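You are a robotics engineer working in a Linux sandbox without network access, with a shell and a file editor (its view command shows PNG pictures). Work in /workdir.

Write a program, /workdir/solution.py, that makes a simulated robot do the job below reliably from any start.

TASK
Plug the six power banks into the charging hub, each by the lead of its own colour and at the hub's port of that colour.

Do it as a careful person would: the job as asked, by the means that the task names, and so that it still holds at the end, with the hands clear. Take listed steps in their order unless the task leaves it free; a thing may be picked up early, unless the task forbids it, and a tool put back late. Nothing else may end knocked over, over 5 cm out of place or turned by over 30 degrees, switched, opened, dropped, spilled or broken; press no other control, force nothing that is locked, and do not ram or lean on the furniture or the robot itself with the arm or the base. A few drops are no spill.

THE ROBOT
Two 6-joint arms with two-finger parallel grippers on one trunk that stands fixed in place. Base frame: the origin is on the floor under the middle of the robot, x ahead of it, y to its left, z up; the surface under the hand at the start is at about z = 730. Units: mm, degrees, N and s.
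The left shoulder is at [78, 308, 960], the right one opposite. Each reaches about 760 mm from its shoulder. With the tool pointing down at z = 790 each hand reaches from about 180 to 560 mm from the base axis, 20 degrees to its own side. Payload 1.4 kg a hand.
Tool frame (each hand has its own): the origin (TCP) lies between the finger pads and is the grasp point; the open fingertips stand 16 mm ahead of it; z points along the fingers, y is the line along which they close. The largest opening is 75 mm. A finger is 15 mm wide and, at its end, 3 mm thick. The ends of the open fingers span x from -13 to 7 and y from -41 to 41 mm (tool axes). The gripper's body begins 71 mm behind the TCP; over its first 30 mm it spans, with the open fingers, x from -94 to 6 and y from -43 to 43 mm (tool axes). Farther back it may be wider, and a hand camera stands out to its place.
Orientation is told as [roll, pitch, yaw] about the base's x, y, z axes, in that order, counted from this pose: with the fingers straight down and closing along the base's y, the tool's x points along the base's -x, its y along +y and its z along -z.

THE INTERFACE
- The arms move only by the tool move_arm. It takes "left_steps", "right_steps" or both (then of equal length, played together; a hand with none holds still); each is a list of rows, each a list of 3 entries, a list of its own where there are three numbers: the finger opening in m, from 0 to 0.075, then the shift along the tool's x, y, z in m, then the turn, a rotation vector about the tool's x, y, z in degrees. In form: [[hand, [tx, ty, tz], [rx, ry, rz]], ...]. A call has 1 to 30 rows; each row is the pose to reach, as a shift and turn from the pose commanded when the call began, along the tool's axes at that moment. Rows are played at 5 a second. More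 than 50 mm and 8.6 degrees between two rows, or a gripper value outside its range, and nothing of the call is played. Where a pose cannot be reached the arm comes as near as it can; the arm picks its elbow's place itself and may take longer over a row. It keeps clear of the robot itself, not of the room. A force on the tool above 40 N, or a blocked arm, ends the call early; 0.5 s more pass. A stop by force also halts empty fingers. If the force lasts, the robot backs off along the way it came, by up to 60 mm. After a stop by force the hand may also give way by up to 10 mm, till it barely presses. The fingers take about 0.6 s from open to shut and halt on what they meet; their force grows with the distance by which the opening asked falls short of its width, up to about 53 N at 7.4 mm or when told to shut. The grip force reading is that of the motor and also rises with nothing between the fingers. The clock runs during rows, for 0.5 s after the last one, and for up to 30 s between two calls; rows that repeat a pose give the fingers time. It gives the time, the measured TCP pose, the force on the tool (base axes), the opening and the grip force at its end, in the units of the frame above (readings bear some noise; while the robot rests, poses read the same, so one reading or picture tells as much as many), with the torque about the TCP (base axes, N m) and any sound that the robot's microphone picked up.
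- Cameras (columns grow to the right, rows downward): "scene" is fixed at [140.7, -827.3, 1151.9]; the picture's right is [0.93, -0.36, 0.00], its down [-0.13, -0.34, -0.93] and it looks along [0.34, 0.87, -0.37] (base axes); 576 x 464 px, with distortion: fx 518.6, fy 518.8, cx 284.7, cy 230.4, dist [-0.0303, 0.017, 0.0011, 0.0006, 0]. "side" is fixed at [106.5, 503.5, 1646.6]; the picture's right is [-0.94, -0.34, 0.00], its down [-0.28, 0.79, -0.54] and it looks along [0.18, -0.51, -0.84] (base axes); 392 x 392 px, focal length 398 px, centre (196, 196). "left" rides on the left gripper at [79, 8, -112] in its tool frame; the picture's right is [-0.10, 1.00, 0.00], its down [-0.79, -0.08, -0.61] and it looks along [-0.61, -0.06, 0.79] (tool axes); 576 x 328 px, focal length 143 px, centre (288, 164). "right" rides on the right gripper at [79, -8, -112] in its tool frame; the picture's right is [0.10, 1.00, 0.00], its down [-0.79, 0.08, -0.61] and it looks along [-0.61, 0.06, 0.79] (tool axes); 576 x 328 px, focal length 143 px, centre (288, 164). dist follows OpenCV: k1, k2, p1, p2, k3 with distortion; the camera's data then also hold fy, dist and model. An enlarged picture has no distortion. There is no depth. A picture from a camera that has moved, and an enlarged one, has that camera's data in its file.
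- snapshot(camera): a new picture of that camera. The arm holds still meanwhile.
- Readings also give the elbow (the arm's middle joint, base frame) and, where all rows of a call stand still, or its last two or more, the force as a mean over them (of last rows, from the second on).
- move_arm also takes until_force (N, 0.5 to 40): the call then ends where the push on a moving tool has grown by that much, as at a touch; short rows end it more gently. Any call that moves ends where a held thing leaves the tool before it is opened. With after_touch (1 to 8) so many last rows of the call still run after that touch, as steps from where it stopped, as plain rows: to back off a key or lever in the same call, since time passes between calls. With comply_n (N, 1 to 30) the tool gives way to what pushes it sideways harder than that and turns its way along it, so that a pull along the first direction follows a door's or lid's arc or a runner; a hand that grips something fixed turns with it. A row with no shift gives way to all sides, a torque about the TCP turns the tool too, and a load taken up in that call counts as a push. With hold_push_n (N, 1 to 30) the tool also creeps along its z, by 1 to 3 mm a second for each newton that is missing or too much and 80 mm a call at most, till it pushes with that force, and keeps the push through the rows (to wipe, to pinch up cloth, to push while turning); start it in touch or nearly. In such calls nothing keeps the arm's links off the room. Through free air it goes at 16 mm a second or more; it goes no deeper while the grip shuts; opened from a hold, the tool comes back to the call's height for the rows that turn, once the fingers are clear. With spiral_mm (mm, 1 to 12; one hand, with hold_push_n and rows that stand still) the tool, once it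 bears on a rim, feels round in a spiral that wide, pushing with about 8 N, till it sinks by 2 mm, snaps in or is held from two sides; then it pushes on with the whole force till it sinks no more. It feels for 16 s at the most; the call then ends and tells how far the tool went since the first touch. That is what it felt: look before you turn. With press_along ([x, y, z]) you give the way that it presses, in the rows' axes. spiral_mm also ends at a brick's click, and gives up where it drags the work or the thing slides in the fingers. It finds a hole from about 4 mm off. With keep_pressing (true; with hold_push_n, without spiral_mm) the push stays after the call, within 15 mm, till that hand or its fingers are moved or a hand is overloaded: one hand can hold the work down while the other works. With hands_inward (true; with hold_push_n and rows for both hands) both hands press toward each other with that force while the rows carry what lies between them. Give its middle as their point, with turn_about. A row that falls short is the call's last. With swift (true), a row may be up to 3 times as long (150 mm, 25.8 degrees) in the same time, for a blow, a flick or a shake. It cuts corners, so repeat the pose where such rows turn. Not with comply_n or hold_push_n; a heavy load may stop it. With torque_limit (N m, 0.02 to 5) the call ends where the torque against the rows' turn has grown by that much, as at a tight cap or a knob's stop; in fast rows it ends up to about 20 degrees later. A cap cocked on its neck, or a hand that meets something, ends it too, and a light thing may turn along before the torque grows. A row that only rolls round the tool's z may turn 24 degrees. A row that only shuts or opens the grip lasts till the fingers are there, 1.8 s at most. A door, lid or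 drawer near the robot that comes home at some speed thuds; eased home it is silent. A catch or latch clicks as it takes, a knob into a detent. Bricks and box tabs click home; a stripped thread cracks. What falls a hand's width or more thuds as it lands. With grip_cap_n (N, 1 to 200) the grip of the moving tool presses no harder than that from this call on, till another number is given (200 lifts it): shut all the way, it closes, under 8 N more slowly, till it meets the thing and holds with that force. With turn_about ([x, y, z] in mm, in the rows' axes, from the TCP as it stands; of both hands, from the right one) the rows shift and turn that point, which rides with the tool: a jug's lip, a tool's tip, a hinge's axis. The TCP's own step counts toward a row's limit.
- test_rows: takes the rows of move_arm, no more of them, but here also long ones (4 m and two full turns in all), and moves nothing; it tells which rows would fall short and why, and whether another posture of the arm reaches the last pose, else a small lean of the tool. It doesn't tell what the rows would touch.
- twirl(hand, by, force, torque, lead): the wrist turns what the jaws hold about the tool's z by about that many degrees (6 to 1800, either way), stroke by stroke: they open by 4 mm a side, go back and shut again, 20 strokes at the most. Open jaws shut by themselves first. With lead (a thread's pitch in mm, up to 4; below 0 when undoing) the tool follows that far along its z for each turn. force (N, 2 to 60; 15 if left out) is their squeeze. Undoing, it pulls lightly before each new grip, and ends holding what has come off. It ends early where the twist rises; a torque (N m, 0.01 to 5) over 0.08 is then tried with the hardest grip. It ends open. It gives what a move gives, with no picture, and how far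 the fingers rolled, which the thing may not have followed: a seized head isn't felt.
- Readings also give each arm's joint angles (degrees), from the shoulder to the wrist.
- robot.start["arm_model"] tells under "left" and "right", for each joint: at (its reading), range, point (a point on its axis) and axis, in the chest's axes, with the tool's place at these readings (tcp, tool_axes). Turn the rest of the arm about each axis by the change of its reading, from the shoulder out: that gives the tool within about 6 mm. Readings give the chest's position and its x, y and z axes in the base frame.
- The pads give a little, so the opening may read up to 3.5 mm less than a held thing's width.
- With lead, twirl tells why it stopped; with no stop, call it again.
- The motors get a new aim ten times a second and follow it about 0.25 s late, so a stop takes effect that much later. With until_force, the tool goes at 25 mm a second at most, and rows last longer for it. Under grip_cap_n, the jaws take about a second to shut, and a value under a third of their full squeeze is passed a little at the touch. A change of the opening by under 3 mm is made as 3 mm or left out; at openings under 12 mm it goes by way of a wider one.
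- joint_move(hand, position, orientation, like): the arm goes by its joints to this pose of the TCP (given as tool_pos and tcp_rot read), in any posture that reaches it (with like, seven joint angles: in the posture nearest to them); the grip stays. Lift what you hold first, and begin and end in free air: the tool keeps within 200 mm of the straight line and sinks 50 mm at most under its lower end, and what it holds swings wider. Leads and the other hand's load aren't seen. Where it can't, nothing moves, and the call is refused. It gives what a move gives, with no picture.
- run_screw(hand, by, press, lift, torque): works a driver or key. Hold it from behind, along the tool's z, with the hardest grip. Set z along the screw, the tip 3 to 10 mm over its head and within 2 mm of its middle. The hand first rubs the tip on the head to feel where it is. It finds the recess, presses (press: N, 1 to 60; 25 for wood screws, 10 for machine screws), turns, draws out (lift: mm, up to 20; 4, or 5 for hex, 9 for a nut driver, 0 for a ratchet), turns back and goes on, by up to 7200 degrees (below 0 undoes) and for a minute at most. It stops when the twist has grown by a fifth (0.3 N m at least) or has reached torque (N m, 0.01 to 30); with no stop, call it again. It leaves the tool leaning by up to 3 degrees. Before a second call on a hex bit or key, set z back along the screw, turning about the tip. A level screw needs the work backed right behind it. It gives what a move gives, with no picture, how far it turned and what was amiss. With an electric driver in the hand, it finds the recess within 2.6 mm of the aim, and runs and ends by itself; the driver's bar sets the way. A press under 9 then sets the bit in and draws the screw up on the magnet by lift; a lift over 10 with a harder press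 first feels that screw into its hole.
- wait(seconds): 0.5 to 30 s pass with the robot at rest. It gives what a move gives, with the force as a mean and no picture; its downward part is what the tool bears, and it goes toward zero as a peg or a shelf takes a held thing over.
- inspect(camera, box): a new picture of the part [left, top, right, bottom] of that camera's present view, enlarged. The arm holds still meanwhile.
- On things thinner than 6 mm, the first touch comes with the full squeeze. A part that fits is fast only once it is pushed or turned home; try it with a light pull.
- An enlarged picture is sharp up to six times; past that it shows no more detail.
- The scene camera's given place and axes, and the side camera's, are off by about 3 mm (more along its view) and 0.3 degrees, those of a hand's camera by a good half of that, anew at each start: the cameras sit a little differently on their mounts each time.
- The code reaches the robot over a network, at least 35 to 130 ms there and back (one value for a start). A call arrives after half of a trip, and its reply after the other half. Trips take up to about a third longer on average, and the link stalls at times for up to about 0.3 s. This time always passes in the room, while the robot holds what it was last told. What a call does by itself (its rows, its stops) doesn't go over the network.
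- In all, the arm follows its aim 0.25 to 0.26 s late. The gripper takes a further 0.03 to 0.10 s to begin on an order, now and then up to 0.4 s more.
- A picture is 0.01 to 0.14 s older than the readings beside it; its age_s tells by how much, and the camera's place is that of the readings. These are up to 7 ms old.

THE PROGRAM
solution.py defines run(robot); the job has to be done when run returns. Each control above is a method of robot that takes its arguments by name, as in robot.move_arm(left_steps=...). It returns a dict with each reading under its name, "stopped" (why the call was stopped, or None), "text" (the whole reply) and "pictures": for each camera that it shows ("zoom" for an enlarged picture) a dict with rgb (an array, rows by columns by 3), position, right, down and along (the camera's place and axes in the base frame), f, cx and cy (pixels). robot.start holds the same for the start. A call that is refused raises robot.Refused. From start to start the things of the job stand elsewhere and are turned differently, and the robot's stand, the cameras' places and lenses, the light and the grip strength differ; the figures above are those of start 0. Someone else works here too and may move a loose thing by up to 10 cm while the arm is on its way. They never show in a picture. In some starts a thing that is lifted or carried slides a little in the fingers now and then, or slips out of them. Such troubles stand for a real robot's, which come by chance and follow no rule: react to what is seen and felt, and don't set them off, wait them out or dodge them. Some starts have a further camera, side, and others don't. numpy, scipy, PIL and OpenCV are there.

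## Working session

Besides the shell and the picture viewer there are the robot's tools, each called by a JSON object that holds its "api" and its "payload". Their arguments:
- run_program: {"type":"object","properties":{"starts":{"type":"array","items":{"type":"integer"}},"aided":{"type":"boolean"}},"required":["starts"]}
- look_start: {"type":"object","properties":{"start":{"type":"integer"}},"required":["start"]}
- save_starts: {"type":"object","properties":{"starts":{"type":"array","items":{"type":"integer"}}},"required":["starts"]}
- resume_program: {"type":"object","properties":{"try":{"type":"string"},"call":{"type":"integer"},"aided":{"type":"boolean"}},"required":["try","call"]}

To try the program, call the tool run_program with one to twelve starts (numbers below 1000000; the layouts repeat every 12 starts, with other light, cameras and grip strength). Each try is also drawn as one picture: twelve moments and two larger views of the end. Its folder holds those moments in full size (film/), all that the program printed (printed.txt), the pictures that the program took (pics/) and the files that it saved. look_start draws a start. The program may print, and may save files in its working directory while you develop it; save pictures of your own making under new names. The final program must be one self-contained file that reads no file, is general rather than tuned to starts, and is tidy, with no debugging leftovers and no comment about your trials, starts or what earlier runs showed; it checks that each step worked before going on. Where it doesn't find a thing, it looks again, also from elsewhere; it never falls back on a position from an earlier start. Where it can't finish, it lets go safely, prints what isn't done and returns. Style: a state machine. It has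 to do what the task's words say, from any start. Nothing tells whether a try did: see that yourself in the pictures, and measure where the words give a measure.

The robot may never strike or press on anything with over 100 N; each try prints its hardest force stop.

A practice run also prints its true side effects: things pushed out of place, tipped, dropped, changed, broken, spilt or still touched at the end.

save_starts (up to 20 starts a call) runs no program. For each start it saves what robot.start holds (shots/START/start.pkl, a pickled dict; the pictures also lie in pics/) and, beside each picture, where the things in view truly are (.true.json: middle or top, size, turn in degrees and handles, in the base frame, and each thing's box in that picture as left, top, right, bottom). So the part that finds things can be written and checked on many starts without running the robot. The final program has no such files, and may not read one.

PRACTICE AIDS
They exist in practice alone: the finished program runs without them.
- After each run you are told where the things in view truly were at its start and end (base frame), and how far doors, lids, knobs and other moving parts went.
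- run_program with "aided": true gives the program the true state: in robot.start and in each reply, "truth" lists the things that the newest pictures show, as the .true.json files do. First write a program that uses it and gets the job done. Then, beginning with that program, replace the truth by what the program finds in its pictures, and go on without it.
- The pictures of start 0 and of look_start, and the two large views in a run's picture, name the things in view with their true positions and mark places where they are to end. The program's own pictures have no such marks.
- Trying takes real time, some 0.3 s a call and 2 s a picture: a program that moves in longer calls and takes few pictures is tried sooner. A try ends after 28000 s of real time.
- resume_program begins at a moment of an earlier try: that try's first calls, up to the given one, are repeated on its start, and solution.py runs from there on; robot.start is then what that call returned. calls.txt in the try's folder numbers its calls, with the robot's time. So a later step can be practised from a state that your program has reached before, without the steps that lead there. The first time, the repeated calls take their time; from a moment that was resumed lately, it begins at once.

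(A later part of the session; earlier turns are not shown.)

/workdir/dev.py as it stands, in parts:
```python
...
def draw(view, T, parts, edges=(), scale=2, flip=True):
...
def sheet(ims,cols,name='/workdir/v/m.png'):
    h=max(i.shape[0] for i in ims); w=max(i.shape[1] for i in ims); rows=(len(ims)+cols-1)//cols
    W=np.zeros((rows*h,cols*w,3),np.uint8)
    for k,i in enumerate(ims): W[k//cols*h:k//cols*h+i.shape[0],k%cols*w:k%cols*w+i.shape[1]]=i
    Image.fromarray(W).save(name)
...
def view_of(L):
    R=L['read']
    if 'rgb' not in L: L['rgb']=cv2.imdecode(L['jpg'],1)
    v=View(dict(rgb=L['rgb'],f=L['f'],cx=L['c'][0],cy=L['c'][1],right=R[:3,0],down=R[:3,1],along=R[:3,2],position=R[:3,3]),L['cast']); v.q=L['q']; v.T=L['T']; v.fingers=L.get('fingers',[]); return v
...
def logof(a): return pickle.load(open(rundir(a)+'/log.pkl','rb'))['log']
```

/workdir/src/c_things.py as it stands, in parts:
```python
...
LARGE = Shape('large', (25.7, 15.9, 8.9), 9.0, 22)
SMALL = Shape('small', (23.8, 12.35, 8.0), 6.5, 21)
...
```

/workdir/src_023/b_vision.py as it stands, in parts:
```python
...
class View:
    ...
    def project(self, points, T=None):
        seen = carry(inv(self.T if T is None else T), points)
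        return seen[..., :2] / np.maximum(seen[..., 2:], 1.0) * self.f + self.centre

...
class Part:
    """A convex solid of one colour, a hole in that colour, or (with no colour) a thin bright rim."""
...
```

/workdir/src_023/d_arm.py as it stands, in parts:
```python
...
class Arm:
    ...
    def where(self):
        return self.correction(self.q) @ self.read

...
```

```bash
cd /workdir && python e20.py 026_start3 && python e20.py 026_start4
```

```text
== 026_start3

ypbrgo
@24 yS (-33,-54,15) t1.18#12 L firm sn17 ly5x0.89#18 g11.2 go6 !snap F21>7.2
@70 yL (-44,-1,-46) t1.31#31 L firm ly2x0.76#34 g14.7 go3 !snap F22>9.2
pbrgo
@104 pL (-86,-160,13) t1.25#45 R firm ly2x0.91#48 g14.7 go3 !snap F22>9.3
@138 pS (-31,-101,-30) t1.21#58 R firm ly2x0.78#61 g11.2 go2 !snap F21>9.7
brgo
@177 bS (-32,76,7) t1.41#74 R firm ly4x0.81#79 g11.2 go3 F21>0.8 go3 !snap F21>6.9
@231 bL (-16,18,62) t1.40#96 awk2.2
@234 bL trace R src(-16,18) at(-104,-15) by(-80,-139) c1.7#98 p1.1
@248 bL (-57,-138,-52) t1.22#102 R firm ly2x0.82#105 g14.7 go2 !snap F22>8.6
rgo
@287 rL (-47,197,-39) t1.44#118 L firm sn5 ly2x0.91#121 g14.7 go1 !snap F22>8.9
@316 rS (-92,138,37) t1.56#129 L firm co1.9 ly2x0.83#132 g11.2 go2 !snap F21>8.9
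go
@359 gL (-13,-304,-46) t1.43#146 awk0.1
@362 gL trace R src(-13,-304) at(-138,-159) by(-113,-113) c1.2#148 p1.3
@378 gL (-70,-256,-58) t1.26#153 R firm sw30 co5.4 sh6 drop ly6x0.66#160 g15.0
@413 gL (-135,-61,-10) t1.08#165 L firm sn20 ly1x0.39#167 T:it is not where it was seen
go
@431 gL lost#173
@434 gL trace R src(-176,-61) at(-173,-136) by(-28,28) c-2.6#179 p1.1
@458 gL (-116,-55,-20) t1.14#183 L firm co4.1 sn35 ly5x0.84#189 g16.3 BAD
@495 gL (-156,-31,60) t1.07#196 R firm sn22 drop ly4x0.59#201 T:it is not where it was seen
og
@521 oL (-119,244,23) t1.50#207 L firm drop ly2x0.91#210 g14.7
@540 oL (-109,26,-30) t1.49#213 R firm co2.5 sn13 ly2x0.89#216 g14.7 go2 !snap F22>9.2
@573 oS (-134,247,77) t1.54#225 L firm drop ly2x0.84#228 g11.2
@594 oS (-171,-188,-112) t0.98#231 L firm drop ly1x0.35#233 T:it is not where it was seen
@606 oS (-167,-184,-111) t0.98#236 L firm drop ly1x0.36#238 T:it is not where it was seen
@618 oS (-168,-183,-112) t0.98#241 L firm sw15 drop ly1x0.37#243 T:it is not where it was seen
@630 oS (-167,-184,-112) t0.98#246 R at-3/180 co3.0 drop ly2x0.92#249 g7.0 T:the fingers shut to 7 mm on it
go
@653 gL lost#256
@656 gL trace R src(-147,-13) at(-128,-185) by(28,-28) c-2.0#262 p1.3
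@690 gL (-156,-24,49) t1.28#271 L firm sn24 ly6x0.93#278 g7.9 T:the fingers shut to 8 mm on it
go
@721 gL lost#285
@724 gL trace R src(-152,-13) at(-138,-185) by(10,-39) c-2.2#291 p1.1
@759 gL (-157,-22,39) t1.38#300 L firm sn23 ly3x0.76#304 g8.1 T:the fingers shut to 8 mm on it
og
@787 oS (-169,-181,-111) t1.00#311 L firm drop ly1x0.42#313 T:it is not where it was seen
go
@805 gL lost#319
@808 gL trace L src(-152,-11) at(-188,-49) by(-58,-16) c1.4#325 p1.8
@862 gL trace R src(-99,-332) at(-62,-272) by(-154,41) c2.9#346 p2.0
@894 gL lost#354 T:it is not where it was seen
og
@912 oS (-187,-176,-122) t1.01#362 awk8.7
@916 oS trace R src(-187,-176) at(-145,-109) by(-160,0) c4.2#364 T:its cable is not where it was se
go
@930 gL lost#370
@933 gL trace R src(-242,-316) at(-171,-282) by(57,57) c-2.5#376 p1.3
@965 gL lost#384 T:it is not where it was seen
go
@972 gS (-235,-34,103) t1.09#387 R firm drop ly1x0.43#389 T:it is not where it was seen
go
@982 gS (-235,-33,101) t1.19#392 R firm sw15 drop ly1x0.83#394 T:it is not where it was seen
go
@992 gS (-234,-36,102) t1.17#397 R firm sw5 drop ly1x0.71#399 T:it is not where it was seen
go
@1002 gS (-235,-32,102) t1.17#402 awk5.2
@1005 gS trace R src(-235,-32) at(-105,-225) by(28,-28) c-0.2#404 p0.0 T:the fingers shut to 0 mm on its 
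go
@1018 gS (-137,-294,-116) t0.97#408 awk5.2
@1021 gS trace L src(-137,-294) at(-235,-49) by(-35,20) c-1.4#410 p7.9 T:the fingers shut to 8 mm on its 
go
@1038 gS (-237,-34,103) t1.13#415 R firm drop ly4x0.34#420 T:it is not where it was seen
go
@1056 gS (-240,-47,115) t1.19#423 R firm drop ly1x0.44#425 T:it is not where it was seen
og
@1066 oS (-187,-178,-124) t1.02#428 L firm sw15 drop ly1x0.42#430 T:it is not where it was seen
go
@1077 gS (-237,-46,114) t1.48#433 awk8.5
@1080 gS trace L src(-237,-46) at(-131,-66) by(-173,100) c4.8#435 p1.8
@1094 gS (-152,-271,-67) t1.43#439 R firm drop
MAXCALLS
real 1661s cpu 73s calls 1101 sim 1428
== 026_start4

brypog
@29 bL (-32,113,27) t1.33#14 R firm ly2x0.91#17 g14.7 go2 !snap F22>9.3
@60 bS (-51,152,27) t1.34#26 R firm ly2x0.89#29 g11.3 go2 !snap F21>7.2
rypog
@95 rL (-138,144,0) t1.34#40 L firm ly2x0.91#43 g14.7 go3 !snap F22>9.0
@128 rS (-112,109,78) t1.47#53 L firm sw40 co1.6 ly3x0.89#57 g11.3 go1 !snap F21>6.0
ypog
@166 yS (-68,-56,-22) t1.58#68 L firm ly2x0.89#71 g11.3 go1 !snap F21>7.2
@196 yL (-40,-13,-71) t1.54#79 L firm sw20 co1.2 ly4x0.50#84 g14.7 T:something is in the way of its p
@231 yL (-92,-66,-56) t1.50#91 L firm ly2x0.89#94 g14.7 go4 !snap F22>9.0
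pog
@272 pL (-81,-182,21) t1.20#108 R firm ly2x0.86#111 g14.7 go1 !snap F22>8.4
@300 pS (-80,-136,-46) t1.37#119 R firm co1.9 ly6x0.89#126 g11.3 go4 !snap F21>6.9
og
@350 oL (-130,221,-23) t1.56#140 L firm drop ly2x0.91#143 g14.7
@369 oL (-133,87,-13) t1.44#146 R firm ly2x0.84#149 g14.7 go2 !snap F22>9.4
@401 oS (-111,243,59) t1.39#158 L firm drop ly2x0.83#161 g11.3
@422 oS (-146,-180,-55) t1.25#164 R firm ly2x0.77#167 g13.2 T:the fingers shut to 13 mm on it
@438 oS (-147,-182,-57) t1.23#171 R firm ly2x0.77#174 g13.2 T:the fingers shut to 13 mm on it
@454 oS (-150,-184,-59) t1.21#178 R firm ly2x0.69#181 g13.2 T:the fingers shut to 13 mm on it
@470 oS (-150,-186,-61) t1.17#185 R firm sw15 ly2x0.77#188 g13.2 T:the fingers shut to 13 mm on it
go
@487 gL (-138,-253,16) t1.22#192 R firm ly2x0.91#195 g14.7 go10 !snap F22>9.0
@533 gS (-128,-246,-68) t1.43#212 R firm drop ly2x0.89#215 g11.1
@553 gS (-172,192,65) t1.35#218 L firm ly2x0.83#221 g11.3 go2 !snap F21>7.1
@587 oS (-144,-182,-55) t1.27#230 R firm sw20 ly2x0.60#233 g11.1 go2 !snap F21>6.8
review gL0.3 gS0.5 bL-0.7 bS- rL- rS1.0 pL0.1 pS1.3 yL-0.4 yS0.0 oL-0.4 oS0.3
br
@718 bS trace R src(-10,-180) at(-134,-55) by(-30,52) c4.8#298 p1.3
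@768 bS trace R src(-10,-181) at(-132,-51) by(-70,121) c0.4#318 p1.3 !pop
review gL0.3 gS0.3 bL-0.7 bS- rL- rS1.3 pL0.3 pS1.3 yL-0.4 yS0.0 oL-0.4 oS0.3
br
@832 bS (-103,-74,-36) t1.29#346 R firm sw20 co1.3 sh4 ly2x0.72#349 g11.3 go3 !snap F21>7.7
review gL0.6 gS0.3 bL-0.2 bS-0.2 rL-0.7 rS1.0 pL0.3 pS2.1 yL-0.2 yS0.0 oL0.1 oS1.0
> finish  @929 1121s
real 1370s cpu 53s calls 931 sim 1124
```

```bash
cd /workdir && cat e16.py e22.py && python e16.py 026_start3:146,153,160,165,167,179,183,189,196,231,233,249
```

```text
# e16.py RUN:idx ... full pictures, rotated, with plug outline and port mark
from dev import *
ims=[]; C={}
for a in sys.argv[1:]:
    r,i=a.split(':')
    if r not in C: C={r:logof(r)}
    L=C[r][int(i)]; v=view_of(L); v.rgb=(255*(v.rgb/255.)**.7).astype(np.uint8)
    if 'plug' in L:
        shape=SMALL if L.get('shape')=='small' else LARGE
        im=draw(v,L['plug'],[Part(shape.body,2)],(),1,True).copy()
    else: im=v.rgb[::-1,::-1].copy()
    cv2.putText(im,a[4:]+' '+L['tag'],(2,14),0,.5,(255,255,255)); ims.append(im)
sheet(ims,3 if len(ims)>4 else 2)
# e22.py RUN:idx:x,y[,z][:halfwidth mm] ... crops round a station point
from dev import *
ims=[];C={}
for a in sys.argv[1:]:
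    r,ii,xy,*w=a.split(':'); w=float(w[0]) if w else 90
    if r not in C: C={r:logof(r)}
    p=np.array(([*map(float,xy.split(','))]+[4])[:3])
    for i in ii.split(','):
        l=C[r][int(i)]; v=view_of(l); c=v.project(p); k=int(w*v.f/norm(p-v.T[:3,3]))
        im=cv2.getRectSubPix((255*(v.rgb/255.)**.75).astype(np.uint8),(2*k,int(1.5*k)),tuple(map(float,c)))[::-1,::-1]
        im=cv2.resize(im,(400,300),interpolation=cv2.INTER_CUBIC); cv2.putText(im,r[9:]+':'+i+' '+l['tag'],(2,14),0,.5,(255,255,255)); ims.append(im)
sheet(ims,4 if len(ims)!=6 else 3)Traceback (most recent call last):
  File "/workdir/e16.py", line 7, in <module>
    L=C[r][int(i)]; v=view_of(L); v.rgb=(255*(v.rgb/255.)**.7).astype(np.uint8)
           ~~~^^^
ValueError: invalid literal for int() with base 10: '146,153,160,165,167,179,183,189,196,231,233,249'
```

```bash
cd /workdir && cat > e16.py <<'E'
# e16.py RUN:idx,idx ... full pictures, rotated, with plug outline and port mark
from dev import *
ims=[]; C={}
for a in sys.argv[1:]:
  r,ii=a.split(':')
  if r not in C: C={r:logof(r)}
  for i in ii.split(','):
    L=C[r][int(i)]; v=view_of(L); v.rgb=(255*(v.rgb/255.)**.7).astype(np.uint8)
    if 'plug' in L:
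        shape=SMALL if L.get('shape')=='small' else LARGE
        im=draw(v,L['plug'],[Part(shape.body,2)],(),1,True).copy()
    else: im=v.rgb[::-1,::-1].copy()
    cv2.putText(im,r[9:]+':'+i+' '+L['tag'],(2,14),0,.5,(255,255,255)); ims.append(im)
sheet(ims,3 if len(ims)>4 else 2)
E
python e16.py 026_start3:146,153,160,165,167,179,183,189,196,231,233,249
```

```text
(no output)
```

View /workdir/v/m.png

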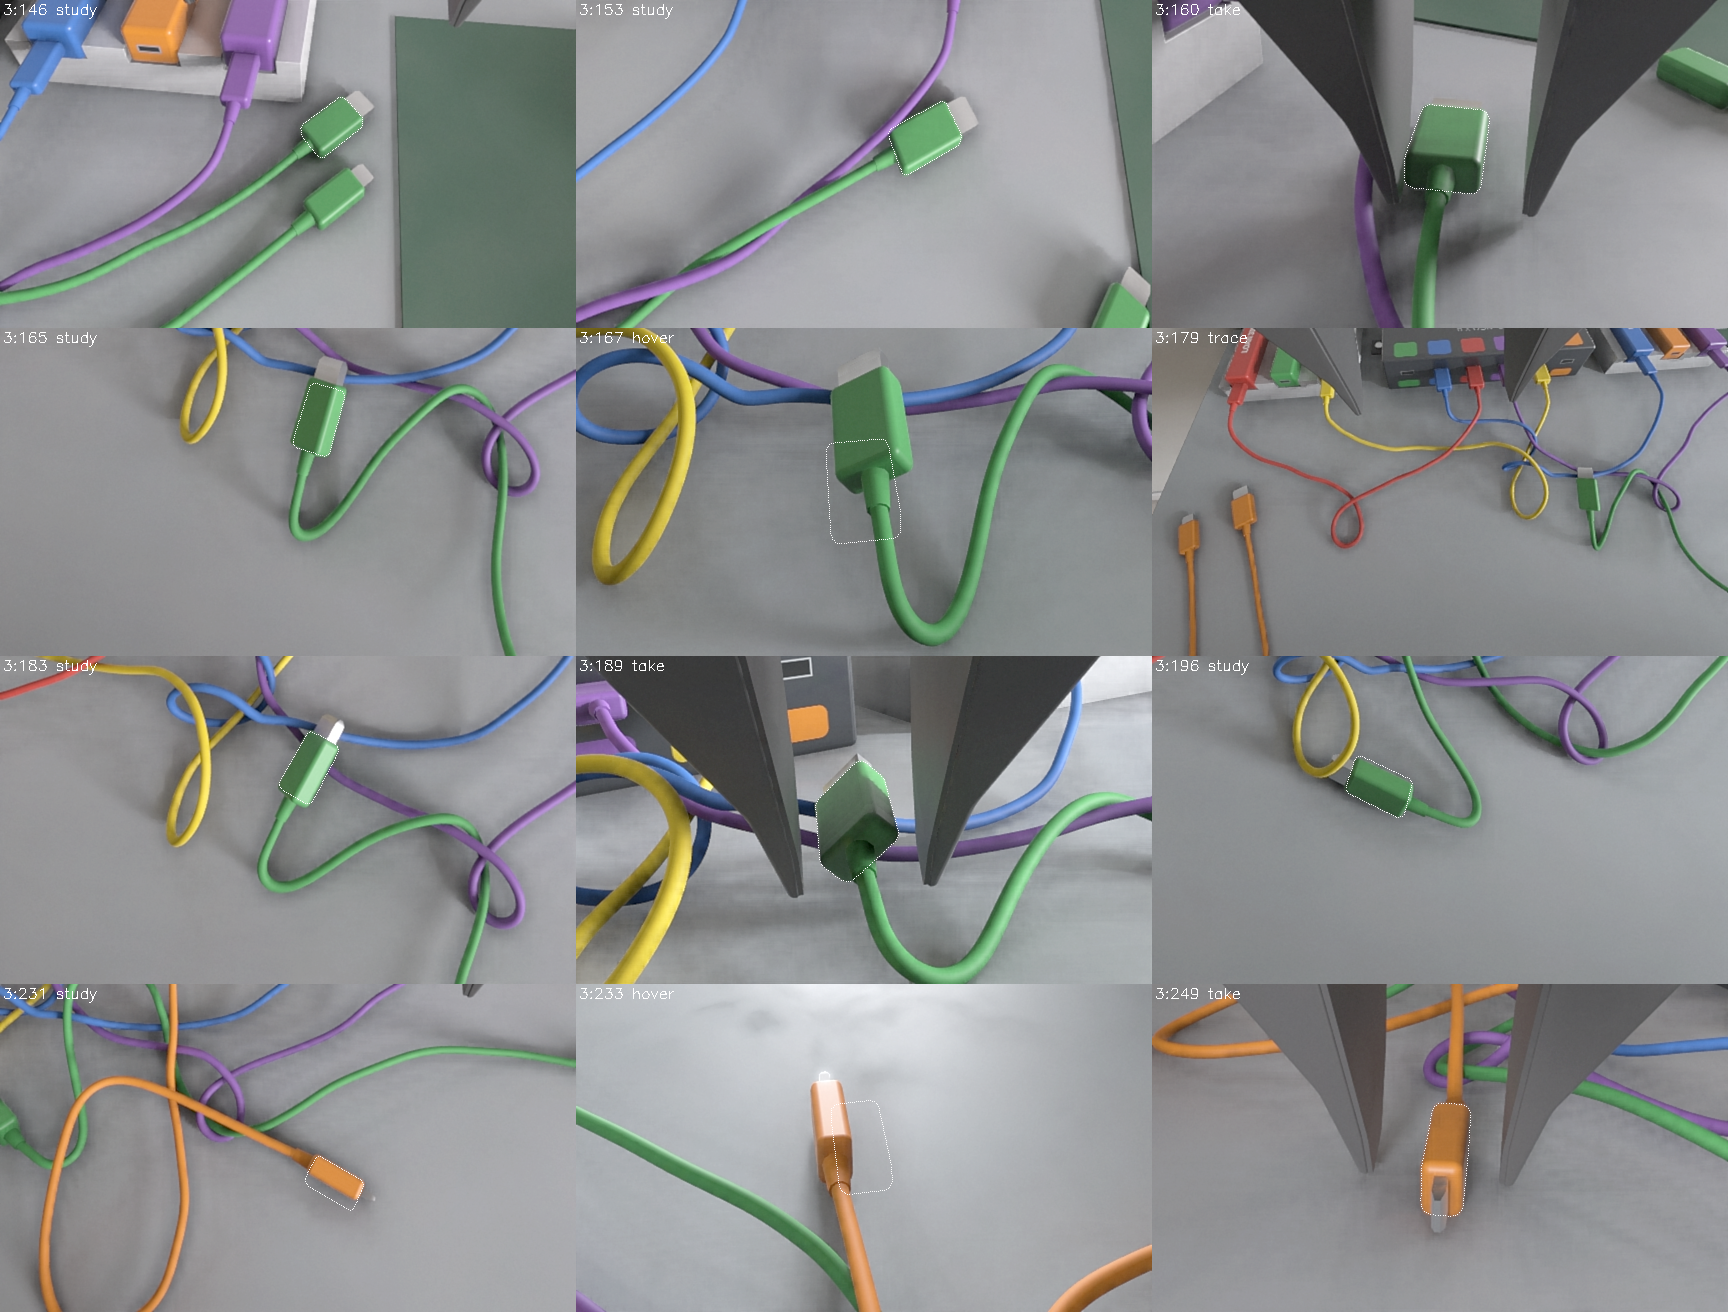

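```bash
cd /workdir && cat dev.py | head -60; ls shots | head -30; ls runs | tr '\n' ' '; python - <<'E'
import pickle
L=pickle.load(open('/workdir/runs/014_start3/log.pkl','rb'))['log']
print([(l['tag'],l['side']) for l in L], L[0].keys())
E
```

```text
import pickle,glob,time,json,sys
dbg=print
from PIL import Image
for f in sorted(glob.glob('/workdir/src/[a-y]_*.py')): exec(compile(open(f).read(),f,'exec'))
np.set_printoptions(suppress=True,linewidth=170,precision=2)
def draw(view, T, parts, edges=(), scale=2, flip=True):
    im = cv2.resize(view.rgb, None, fx=scale, fy=scale, interpolation=cv2.INTER_CUBIC)
    P = lambda u: tuple(int(round(v)) for v in (u + 0.5) * scale - 0.5)
    for p in parts:
        got = p.outline(view, T, 0.5)
        if got:
            for u in got[1]: cv2.circle(im, P(u), 0, (255, 255, 255), -1)
    for e in edges:
        if e.view is view:
            for u, r in zip(e.pixels, e.misfit(T)): cv2.circle(im, P(u), 2 if scale>1.5 else 1, (0, 255, 255) if abs(r) < 0.8 else (255, 0, 255), -1)
    return im[::-1, ::-1] if flip else im
def sheet(ims,cols,name='/workdir/v/m.png'):
    h=max(i.shape[0] for i in ims); w=max(i.shape[1] for i in ims); rows=(len(ims)+cols-1)//cols
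    W=np.zeros((rows*h,cols*w,3),np.uint8)
    for k,i in enumerate(ims): W[k//cols*h:k//cols*h+i.shape[0],k%cols*w:k%cols*w+i.shape[1]]=i
    Image.fromarray(W).save(name)
def lastrun(n=1): return sorted(glob.glob('/workdir/runs/*'))[-n]
def view_of(L):
    R=L['read']
    if 'rgb' not in L: L['rgb']=cv2.imdecode(L['jpg'],1)
    v=View(dict(rgb=L['rgb'],f=L['f'],cx=L['c'][0],cy=L['c'][1],right=R[:3,0],down=R[:3,1],along=R[:3,2],position=R[:3,3]),L['cast']); v.q=L['q']; v.T=L['T']; v.fingers=L.get('fingers',[]); return v
class Fake:
    def __init__(s,n): s.start=pickle.load(open(f'/workdir/shots/{n%12}/start.pkl','rb'))

PAL=np.array([[255,0,0],[255,130,0],[255,255,0],[0,200,0],[0,80,255],[200,0,255],[30,30,30],[150,150,150]],np.uint8)
def rundir(a): return sorted(glob.glob('/workdir/runs/%s*'%a))[0]
def logof(a): return pickle.load(open(rundir(a)+'/log.pkl','rb'))['log']
0
1
10
11
2
3
4
5
6
7
8
9
002_start7 003_start0 004_start0 005_start0 006_start0 007_start0 008_start0 009_start0 010_start0 010_start5 011_start0 012_start0 013_start0 014_start0 014_start1 014_start10 014_start11 014_start2 014_start3 014_start4 014_start5 014_start6 014_start7 014_start8 014_start9 015_start0 016_start0 017_start0 018_start0 019_start0 020_start0 020_start1 020_start2 020_start3 021_start0 021_start1 021_start2 021_start3 022_start0 023_start0 023_start1 023_start2 023_start3 024_start0 024_start3 024_start4 024_start5 025_start0 025_start3 025_start4 025_start5 026_start0 026_start3 026_start4 026_start6 [('hub', 'right'), ('hub', 'right'), ('hub', 'right'), ('hub', 'right'), ('bank', 'right'), ('table', 'right'), ('table', 'right'), ('hub', 'left'), ('hub', 'left'), ('hub', 'left'), ('bank', 'left'), ('table', 'left'), ('table', 'left')] dict_keys(['side', 'rgb', 'f', 'c', 'read',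 'q', 'T', 'cast', 'tag', 'offsets', 'station', 'hand', 'gap'])
```

```bash
cd /workdir && cat > e23.py <<'E'
# ortho mosaics of the initial tables
from dev import *
ims=[]
for n in range(12):
    L=pickle.load(open('/workdir/runs/014_start%d/log.pkl'%n,'rb'))['log']
    x,y=np.mgrid[30:-380:-1.5,340:-400:-1.5]; P=np.stack([x,y,0*x+3],-1)
    out=np.zeros(x.shape+(3,),np.uint8); best=np.full(x.shape,1e9)
    for l in L:
        if l['tag'] not in('table',): continue
        v=view_of(l); px=v.project(P).astype(np.float32)
        im=cv2.remap((255*(v.rgb/255.)**.7).astype(np.uint8),px,None,cv2.INTER_LINEAR)
        ok=(px[...,0]>0)&(px[...,0]<575)&(px[...,1]>0)&(px[...,1]<327)
        d=np.where(ok,norm(P-v.T[:3,3],axis=-1),1e9)
        m=d<best; out[m]=im[m]; best[m]=d[m]
    cv2.putText(out,str(n),(2,14),0,.6,(255,255,255)); ims.append(out)
sheet(ims,3)
E
python e23.py
```

```text
(no output)
```

View /workdir/v/m.png

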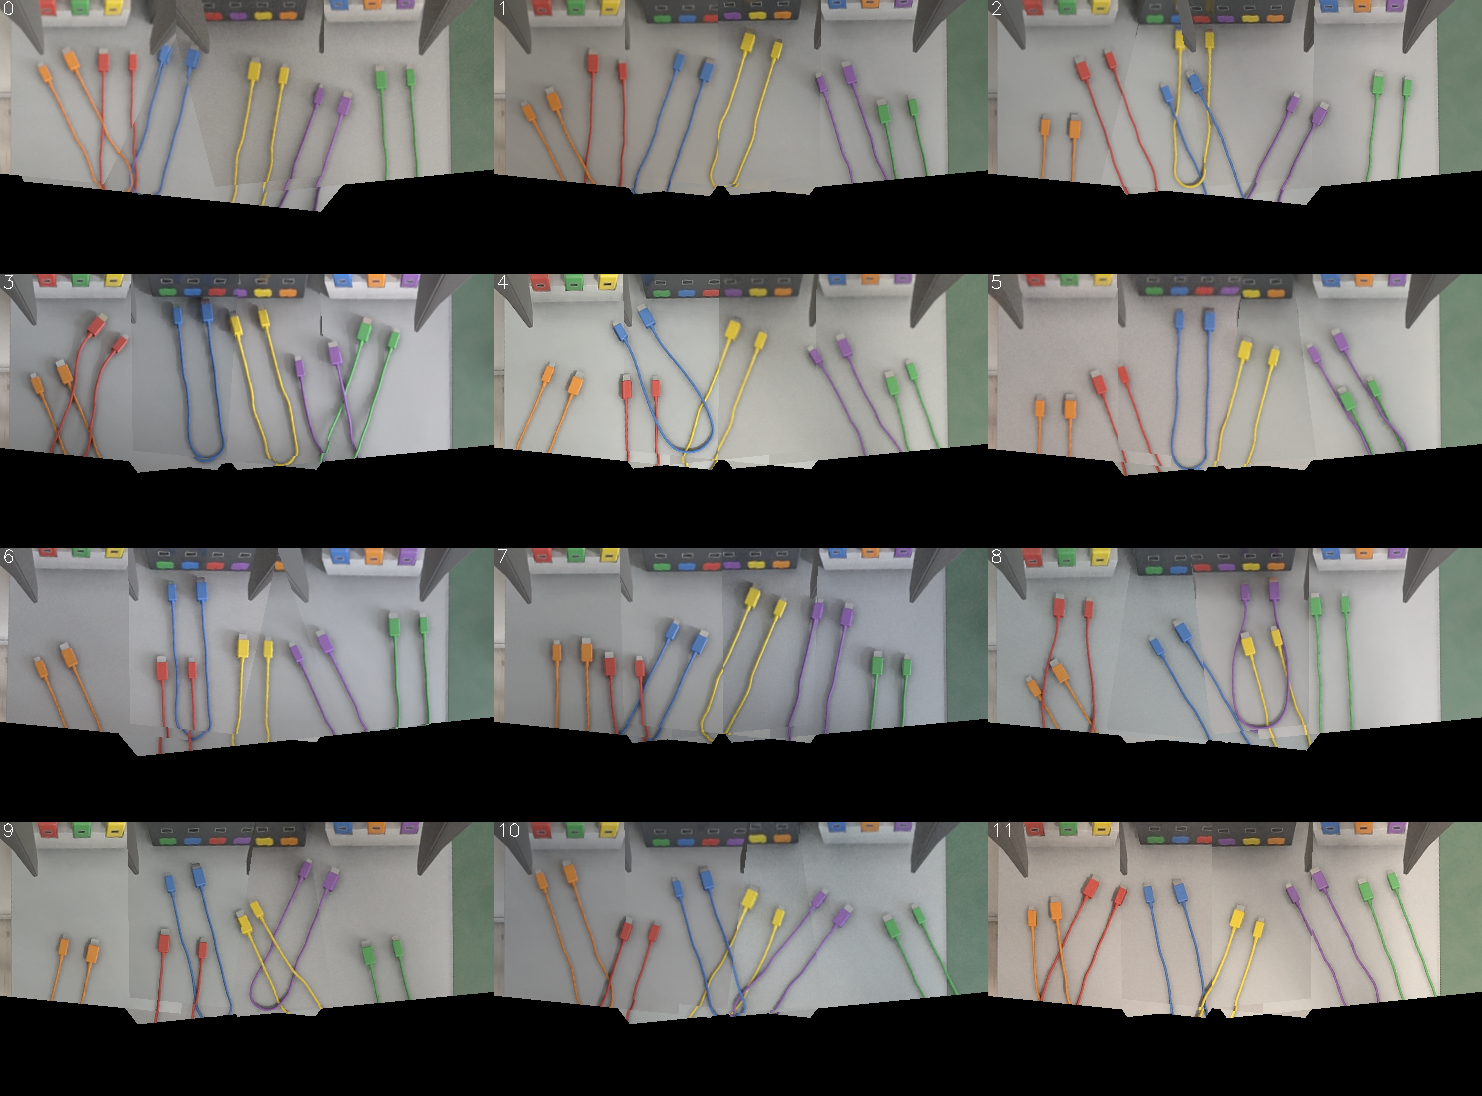

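```bash
cd /workdir && grep -n -B14 "BAD" runs/026_start0/out.txt | cut -c1-170; grep -A22 "^review" runs/026_start0/out.txt | head -30 | cut -c1-400; python e16.py 026_start0:64,67,71,73,76,83,136,142,144,147,150,261
```

```text
73-choose ygpo gL(-92,-232,4):0.0 gS(-88,-276,4):-0.0 pL(-129,-177,-16):0.0 pS(-115,-135,-21):0.1 yL(-77,-39,-10):2.1 yS(-84,-84,-8):3.0 oL(-56,234,27):3.5 oS(-78,272,22)
74-> study yellow large plug @156 203s
75-  study [-77.8 -39.3 4.5] [-1.9 -0.4 -10.0] 1.39 #64
76-  grasp right firm play 14 sweep 25 cost 1.6 first 1.6 snag 0 shove 8 
77-  lying 0.81 [-1.4 0.1 1.9] 6.4 [-0.4 0.5 -9.9] corner [30.6 0.6 50.9] #66
78-  err [0.3 -2.1 0.4]
79-  lying 0.69 [-2.1 -0.2 1.5] 7.9 [-0.2 -3.5 -10.5] corner [9.8 2.2 -1.5] #67
80-  lying 0.76 [0.8 -0.9 -1.2] 6.7 [0.0 0.7 -9.8] corner [-5.9 0.2 -0.6] #68
81-  lying 0.71 [7.9 -3.3 1.3] 8.1 [0.5 17.5 -10.2] corner [-14.3 1.2 -4.6] #69
82-  lying 0.82 [6.8 0.4 -3.1] 5.0 [0.6 40.1 -7.9] corner [-3.3 -1.0 -4.1] #70
83-  lying 0.80 [-0.1 -0.0 -1.6] 3.4 [-0.9 39.4 -9.1] corner [7.5 1.1 -1.0] #71
84-  gap 15.0 [6.7 0.7 -2.6]
85-> offer  @177 229s
86-  held 0.49 [0.0 -1.0 0.2] [1.7 -7.1 2.2] gap 15.0 seat [-7.3 -1.0 -4.6 2.6 16.3 2.2] #73
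87:  BAD SEAT
--
168-> scan  @342 447s
169-choose y yS(-55,-95,3):0.2
170-> study yellow small plug @344 448s
171-  study [-55.2 -94.9 4.0] [0.6 0.7 4.8] 1.46 #136
172-  grasp right firm play 9 sweep 0 cost 0.4 first 1.9 snag 0 shove 0 
173-  lying 0.88 [-2.1 -0.1 2.5] 6.5 [0.5 2.0 5.2] corner [5.1 -1.4 50.3] #138
174-  err [-0.3 -1.5 0.2]
175-  lying 0.61 [3.5 0.3 2.2] 8.7 [0.9 23.1 7.3] corner [-5.8 -0.2 -6.0] #139
176-  lying 0.76 [-2.9 -2.0 0.0] 8.7 [0.3 3.7 5.8] corner [5.0 3.6 -1.5] #140
177-  lying 0.63 [4.1 2.2 -1.4] 7.3 [1.0 18.9 7.3] corner [-4.1 -0.4 -4.2] #141
178-  lying 0.80 [-2.8 -2.1 0.5] 7.8 [1.1 1.9 5.5] corner [2.8 3.4 -2.1] #142
179-  gap 11.3 [3.2 3.2 -1.9]
180-> offer  @362 468s
181-  held 0.69 [1.3 -1.1 -1.8] [0.5 -1.1 2.3] gap 11.3 seat [-2.9 -1.1 1.5 -0.1 -15.8 2.4] #144
182:  BAD SEAT
review gL[-0.4 -0.4 0.1] gS[-0.2 0.0] bL[-1.0 -1.0] bS[-0.7 -0.2 -0.5] rL[-0.7 -0.4 -0.4] rS[-0.5 -7.0] pL[0.6 -0.2 0.1 0.3] pS[2.1 1.5 2.1] yL[-0.2 -0.7 -0.2 -0.2] yS[-0.2 -0.5] oL[0.1 -0.7 0.1] oS[1.3 1.0 1.3]
  gap 11.3 [0.2 2.8 3.6]
  tip [4.7 -0.6 -0.5] #289 
  F 21
  tip [5.2 -0.8 -1.2] #290 
  F 25
   ! 923.6 stopped in row 10 (left hand): the arm was blocked; the commanded pose is now the measured one None
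  tip [-10.2 -0.2 -0.8] #291 
  F 29
> offer  @727 930s
  held 0.49 [0.6 -0.3 1.0] [-1.3 2.7 -4.3] gap 11.3 seat [0.3 -3.1 -2.7 -1.1 3.1 -4.2] #293
  tip [11.2 -2.5 11.4] #295 
  held 0.36 [0.0 -0.0 0.0] [0.0 0.0 -0.0] gap 11.3 seat [-8.7 -2.5 2.8 -1.1 3.1 -4.2] #293
  tip [15.4 -4.8 15.3] #296 
  held 0.31 [0.0 -0.0 0.0] [0.0 0.0 -0.0] gap 11.3 seat [-21.2 -2.0 11.0 -1.1 3.1 -4.2] #293
  tip [4.5 -6.4 17.3] #297 
  held 0.35 [0.0 -0.0 0.0] [0.0 0.0 -0.0] gap 11.3 seat [-24.7 -1.9 13.2 -1.1 3.1 -4.2] #293
  tip [3.5 -6.4 15.8] #298 
  held 0.30 [0.0 0.0 0.0] [0.0 0.0 -0.0] gap 11.3 seat [-27.3 -1.8 14.8 -1.1 3.1 -4.2] #293
   ! 952.5 stopped in row 11 (left hand): the force on the tool passed its limit at 40 N (the readings are from after the stop); the commanded pose is now the measured one None
TROUBLE the left arm was stopped: stopped in row 11 (left hand): the force on the tool passed its limit at 40 N (the readings are from after the stop); the commanded pose is now the measured one
> scan  @749 963s
choose r rS(-110,251,-177):1.0
--
review gL[0.1 0.3] gS[-0.5 0.3] bL[-0.4 -0.7 -1.5] bS[-0.2 0.0] rL[0.1 -0.2 -1.2 -0.7] rS[] pL[0.6 -0.7 -0.2] pS[2.3 2.3] yL[-0.7 -1.0] yS[-0.7 0.3 0.0] oL[-0.4 -0.4 0.1] oS[1.5 1.5 1.3]
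> scan  @881 1106s
> finish  @881 1106s
real 1378s cpu 58s calls 883 sim 1109
```

View /workdir/v/m.png

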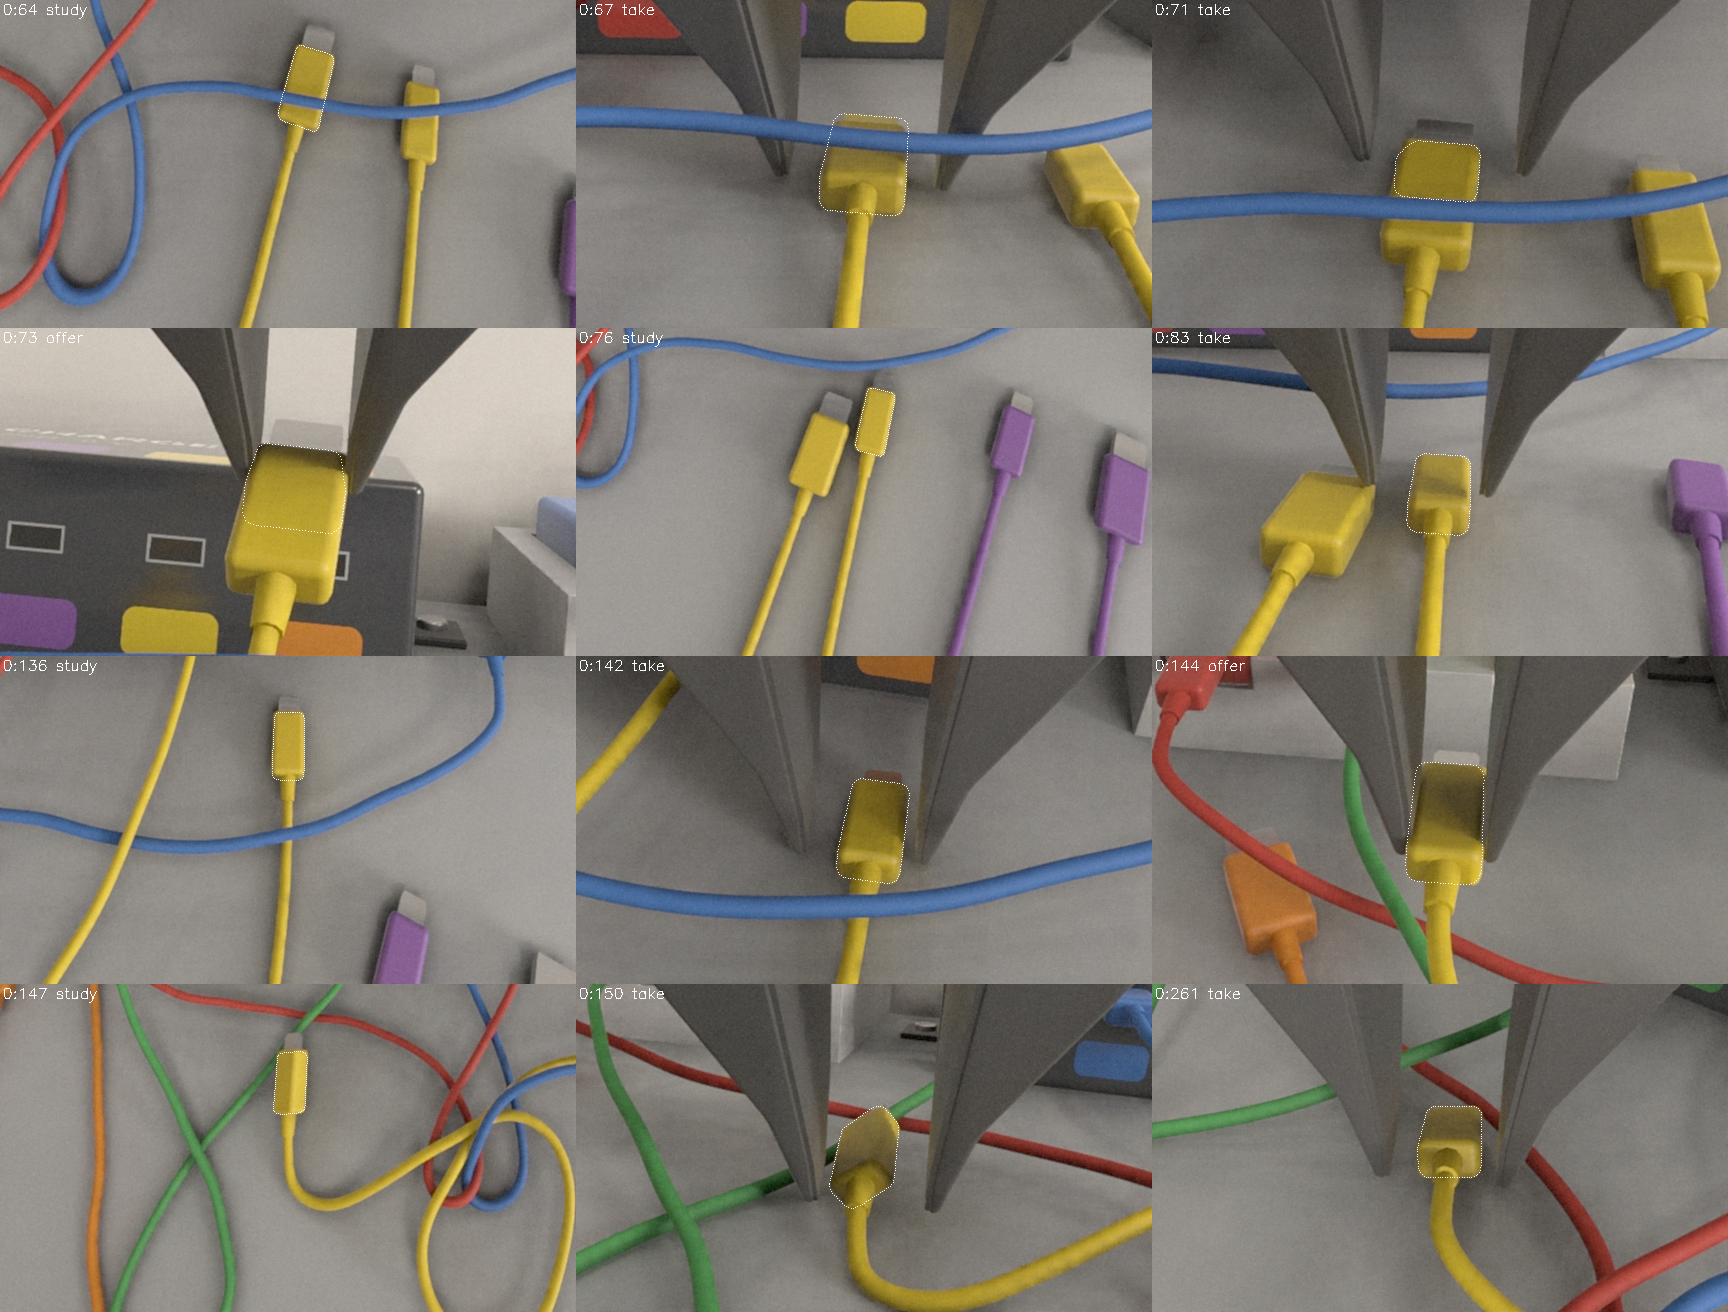

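```bash
cd /workdir && python e22.py 014_start3:5,6:-190,-150:80 014_start3:11,12:-170,220:80 014_start4:11,12:-190,70:90 014_start8:5,6:-170,-90:100 014_start2:11,12:-170,40:100 014_start9:5,6:-170,-60:100  014_start10:5,6:-180,0:100 014_start5:5,6:-170,-230:100
```

```text
(no output)
```

View /workdir/v/m.png

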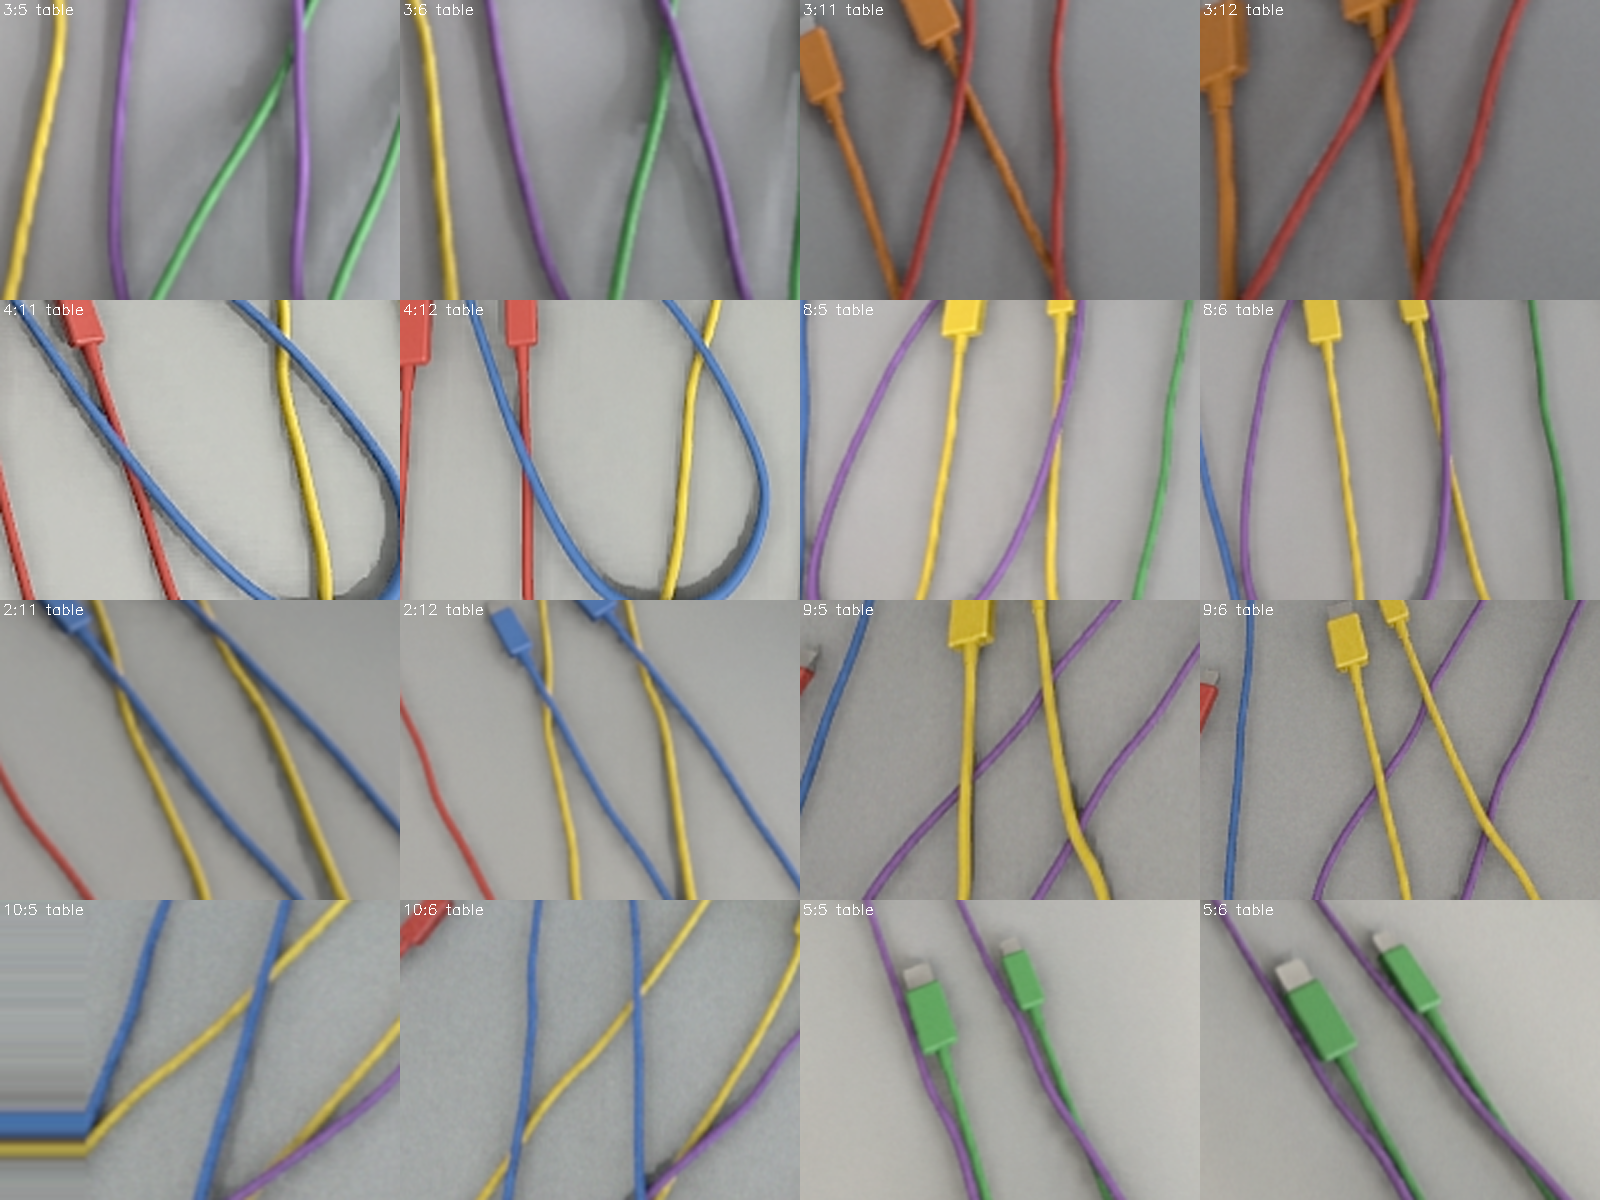

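```bash
cd /workdir && python - <<'E'
from dev import *
L=logof('026_start3')
print([(i,l['tag'],l['side'][0]) for i,l in enumerate(L[:72]) if l['tag'] in('scan','study')])
E
python e16.py 026_start3:9,10,43,44,56,57,69,70,71; python - <<'E'
from PIL import Image
import glob
print(glob.glob('/workdir/shots/3/pics/*'))
E
```

```text
[(9, 'scan', 'l'), (10, 'scan', 'l'), (11, 'study', 'l'), (12, 'study', 'l'), (29, 'scan', 'l'), (30, 'study', 'l'), (31, 'study', 'l'), (42, 'scan', 'l'), (43, 'scan', 'l'), (44, 'study', 'r'), (45, 'study', 'r'), (56, 'scan', 'r'), (57, 'study', 'r'), (58, 'study', 'r'), (68, 'scan', 'r'), (69, 'scan', 'r'), (70, 'scan', 'r'), (71, 'scan', 'l')]
['/workdir/shots/3/pics/000_scene.png', '/workdir/shots/3/pics/000_left.json', '/workdir/shots/3/pics/000_left.png', '/workdir/shots/3/pics/000_side.true.json', '/workdir/shots/3/pics/000_scene.json', '/workdir/shots/3/pics/000_scene.true.json', '/workdir/shots/3/pics/000_right.true.json', '/workdir/shots/3/pics/000_right.png', '/workdir/shots/3/pics/000_left.true.json', '/workdir/shots/3/pics/000_side.json', '/workdir/shots/3/pics/000_right.json', '/workdir/shots/3/pics/000_side.png']
```

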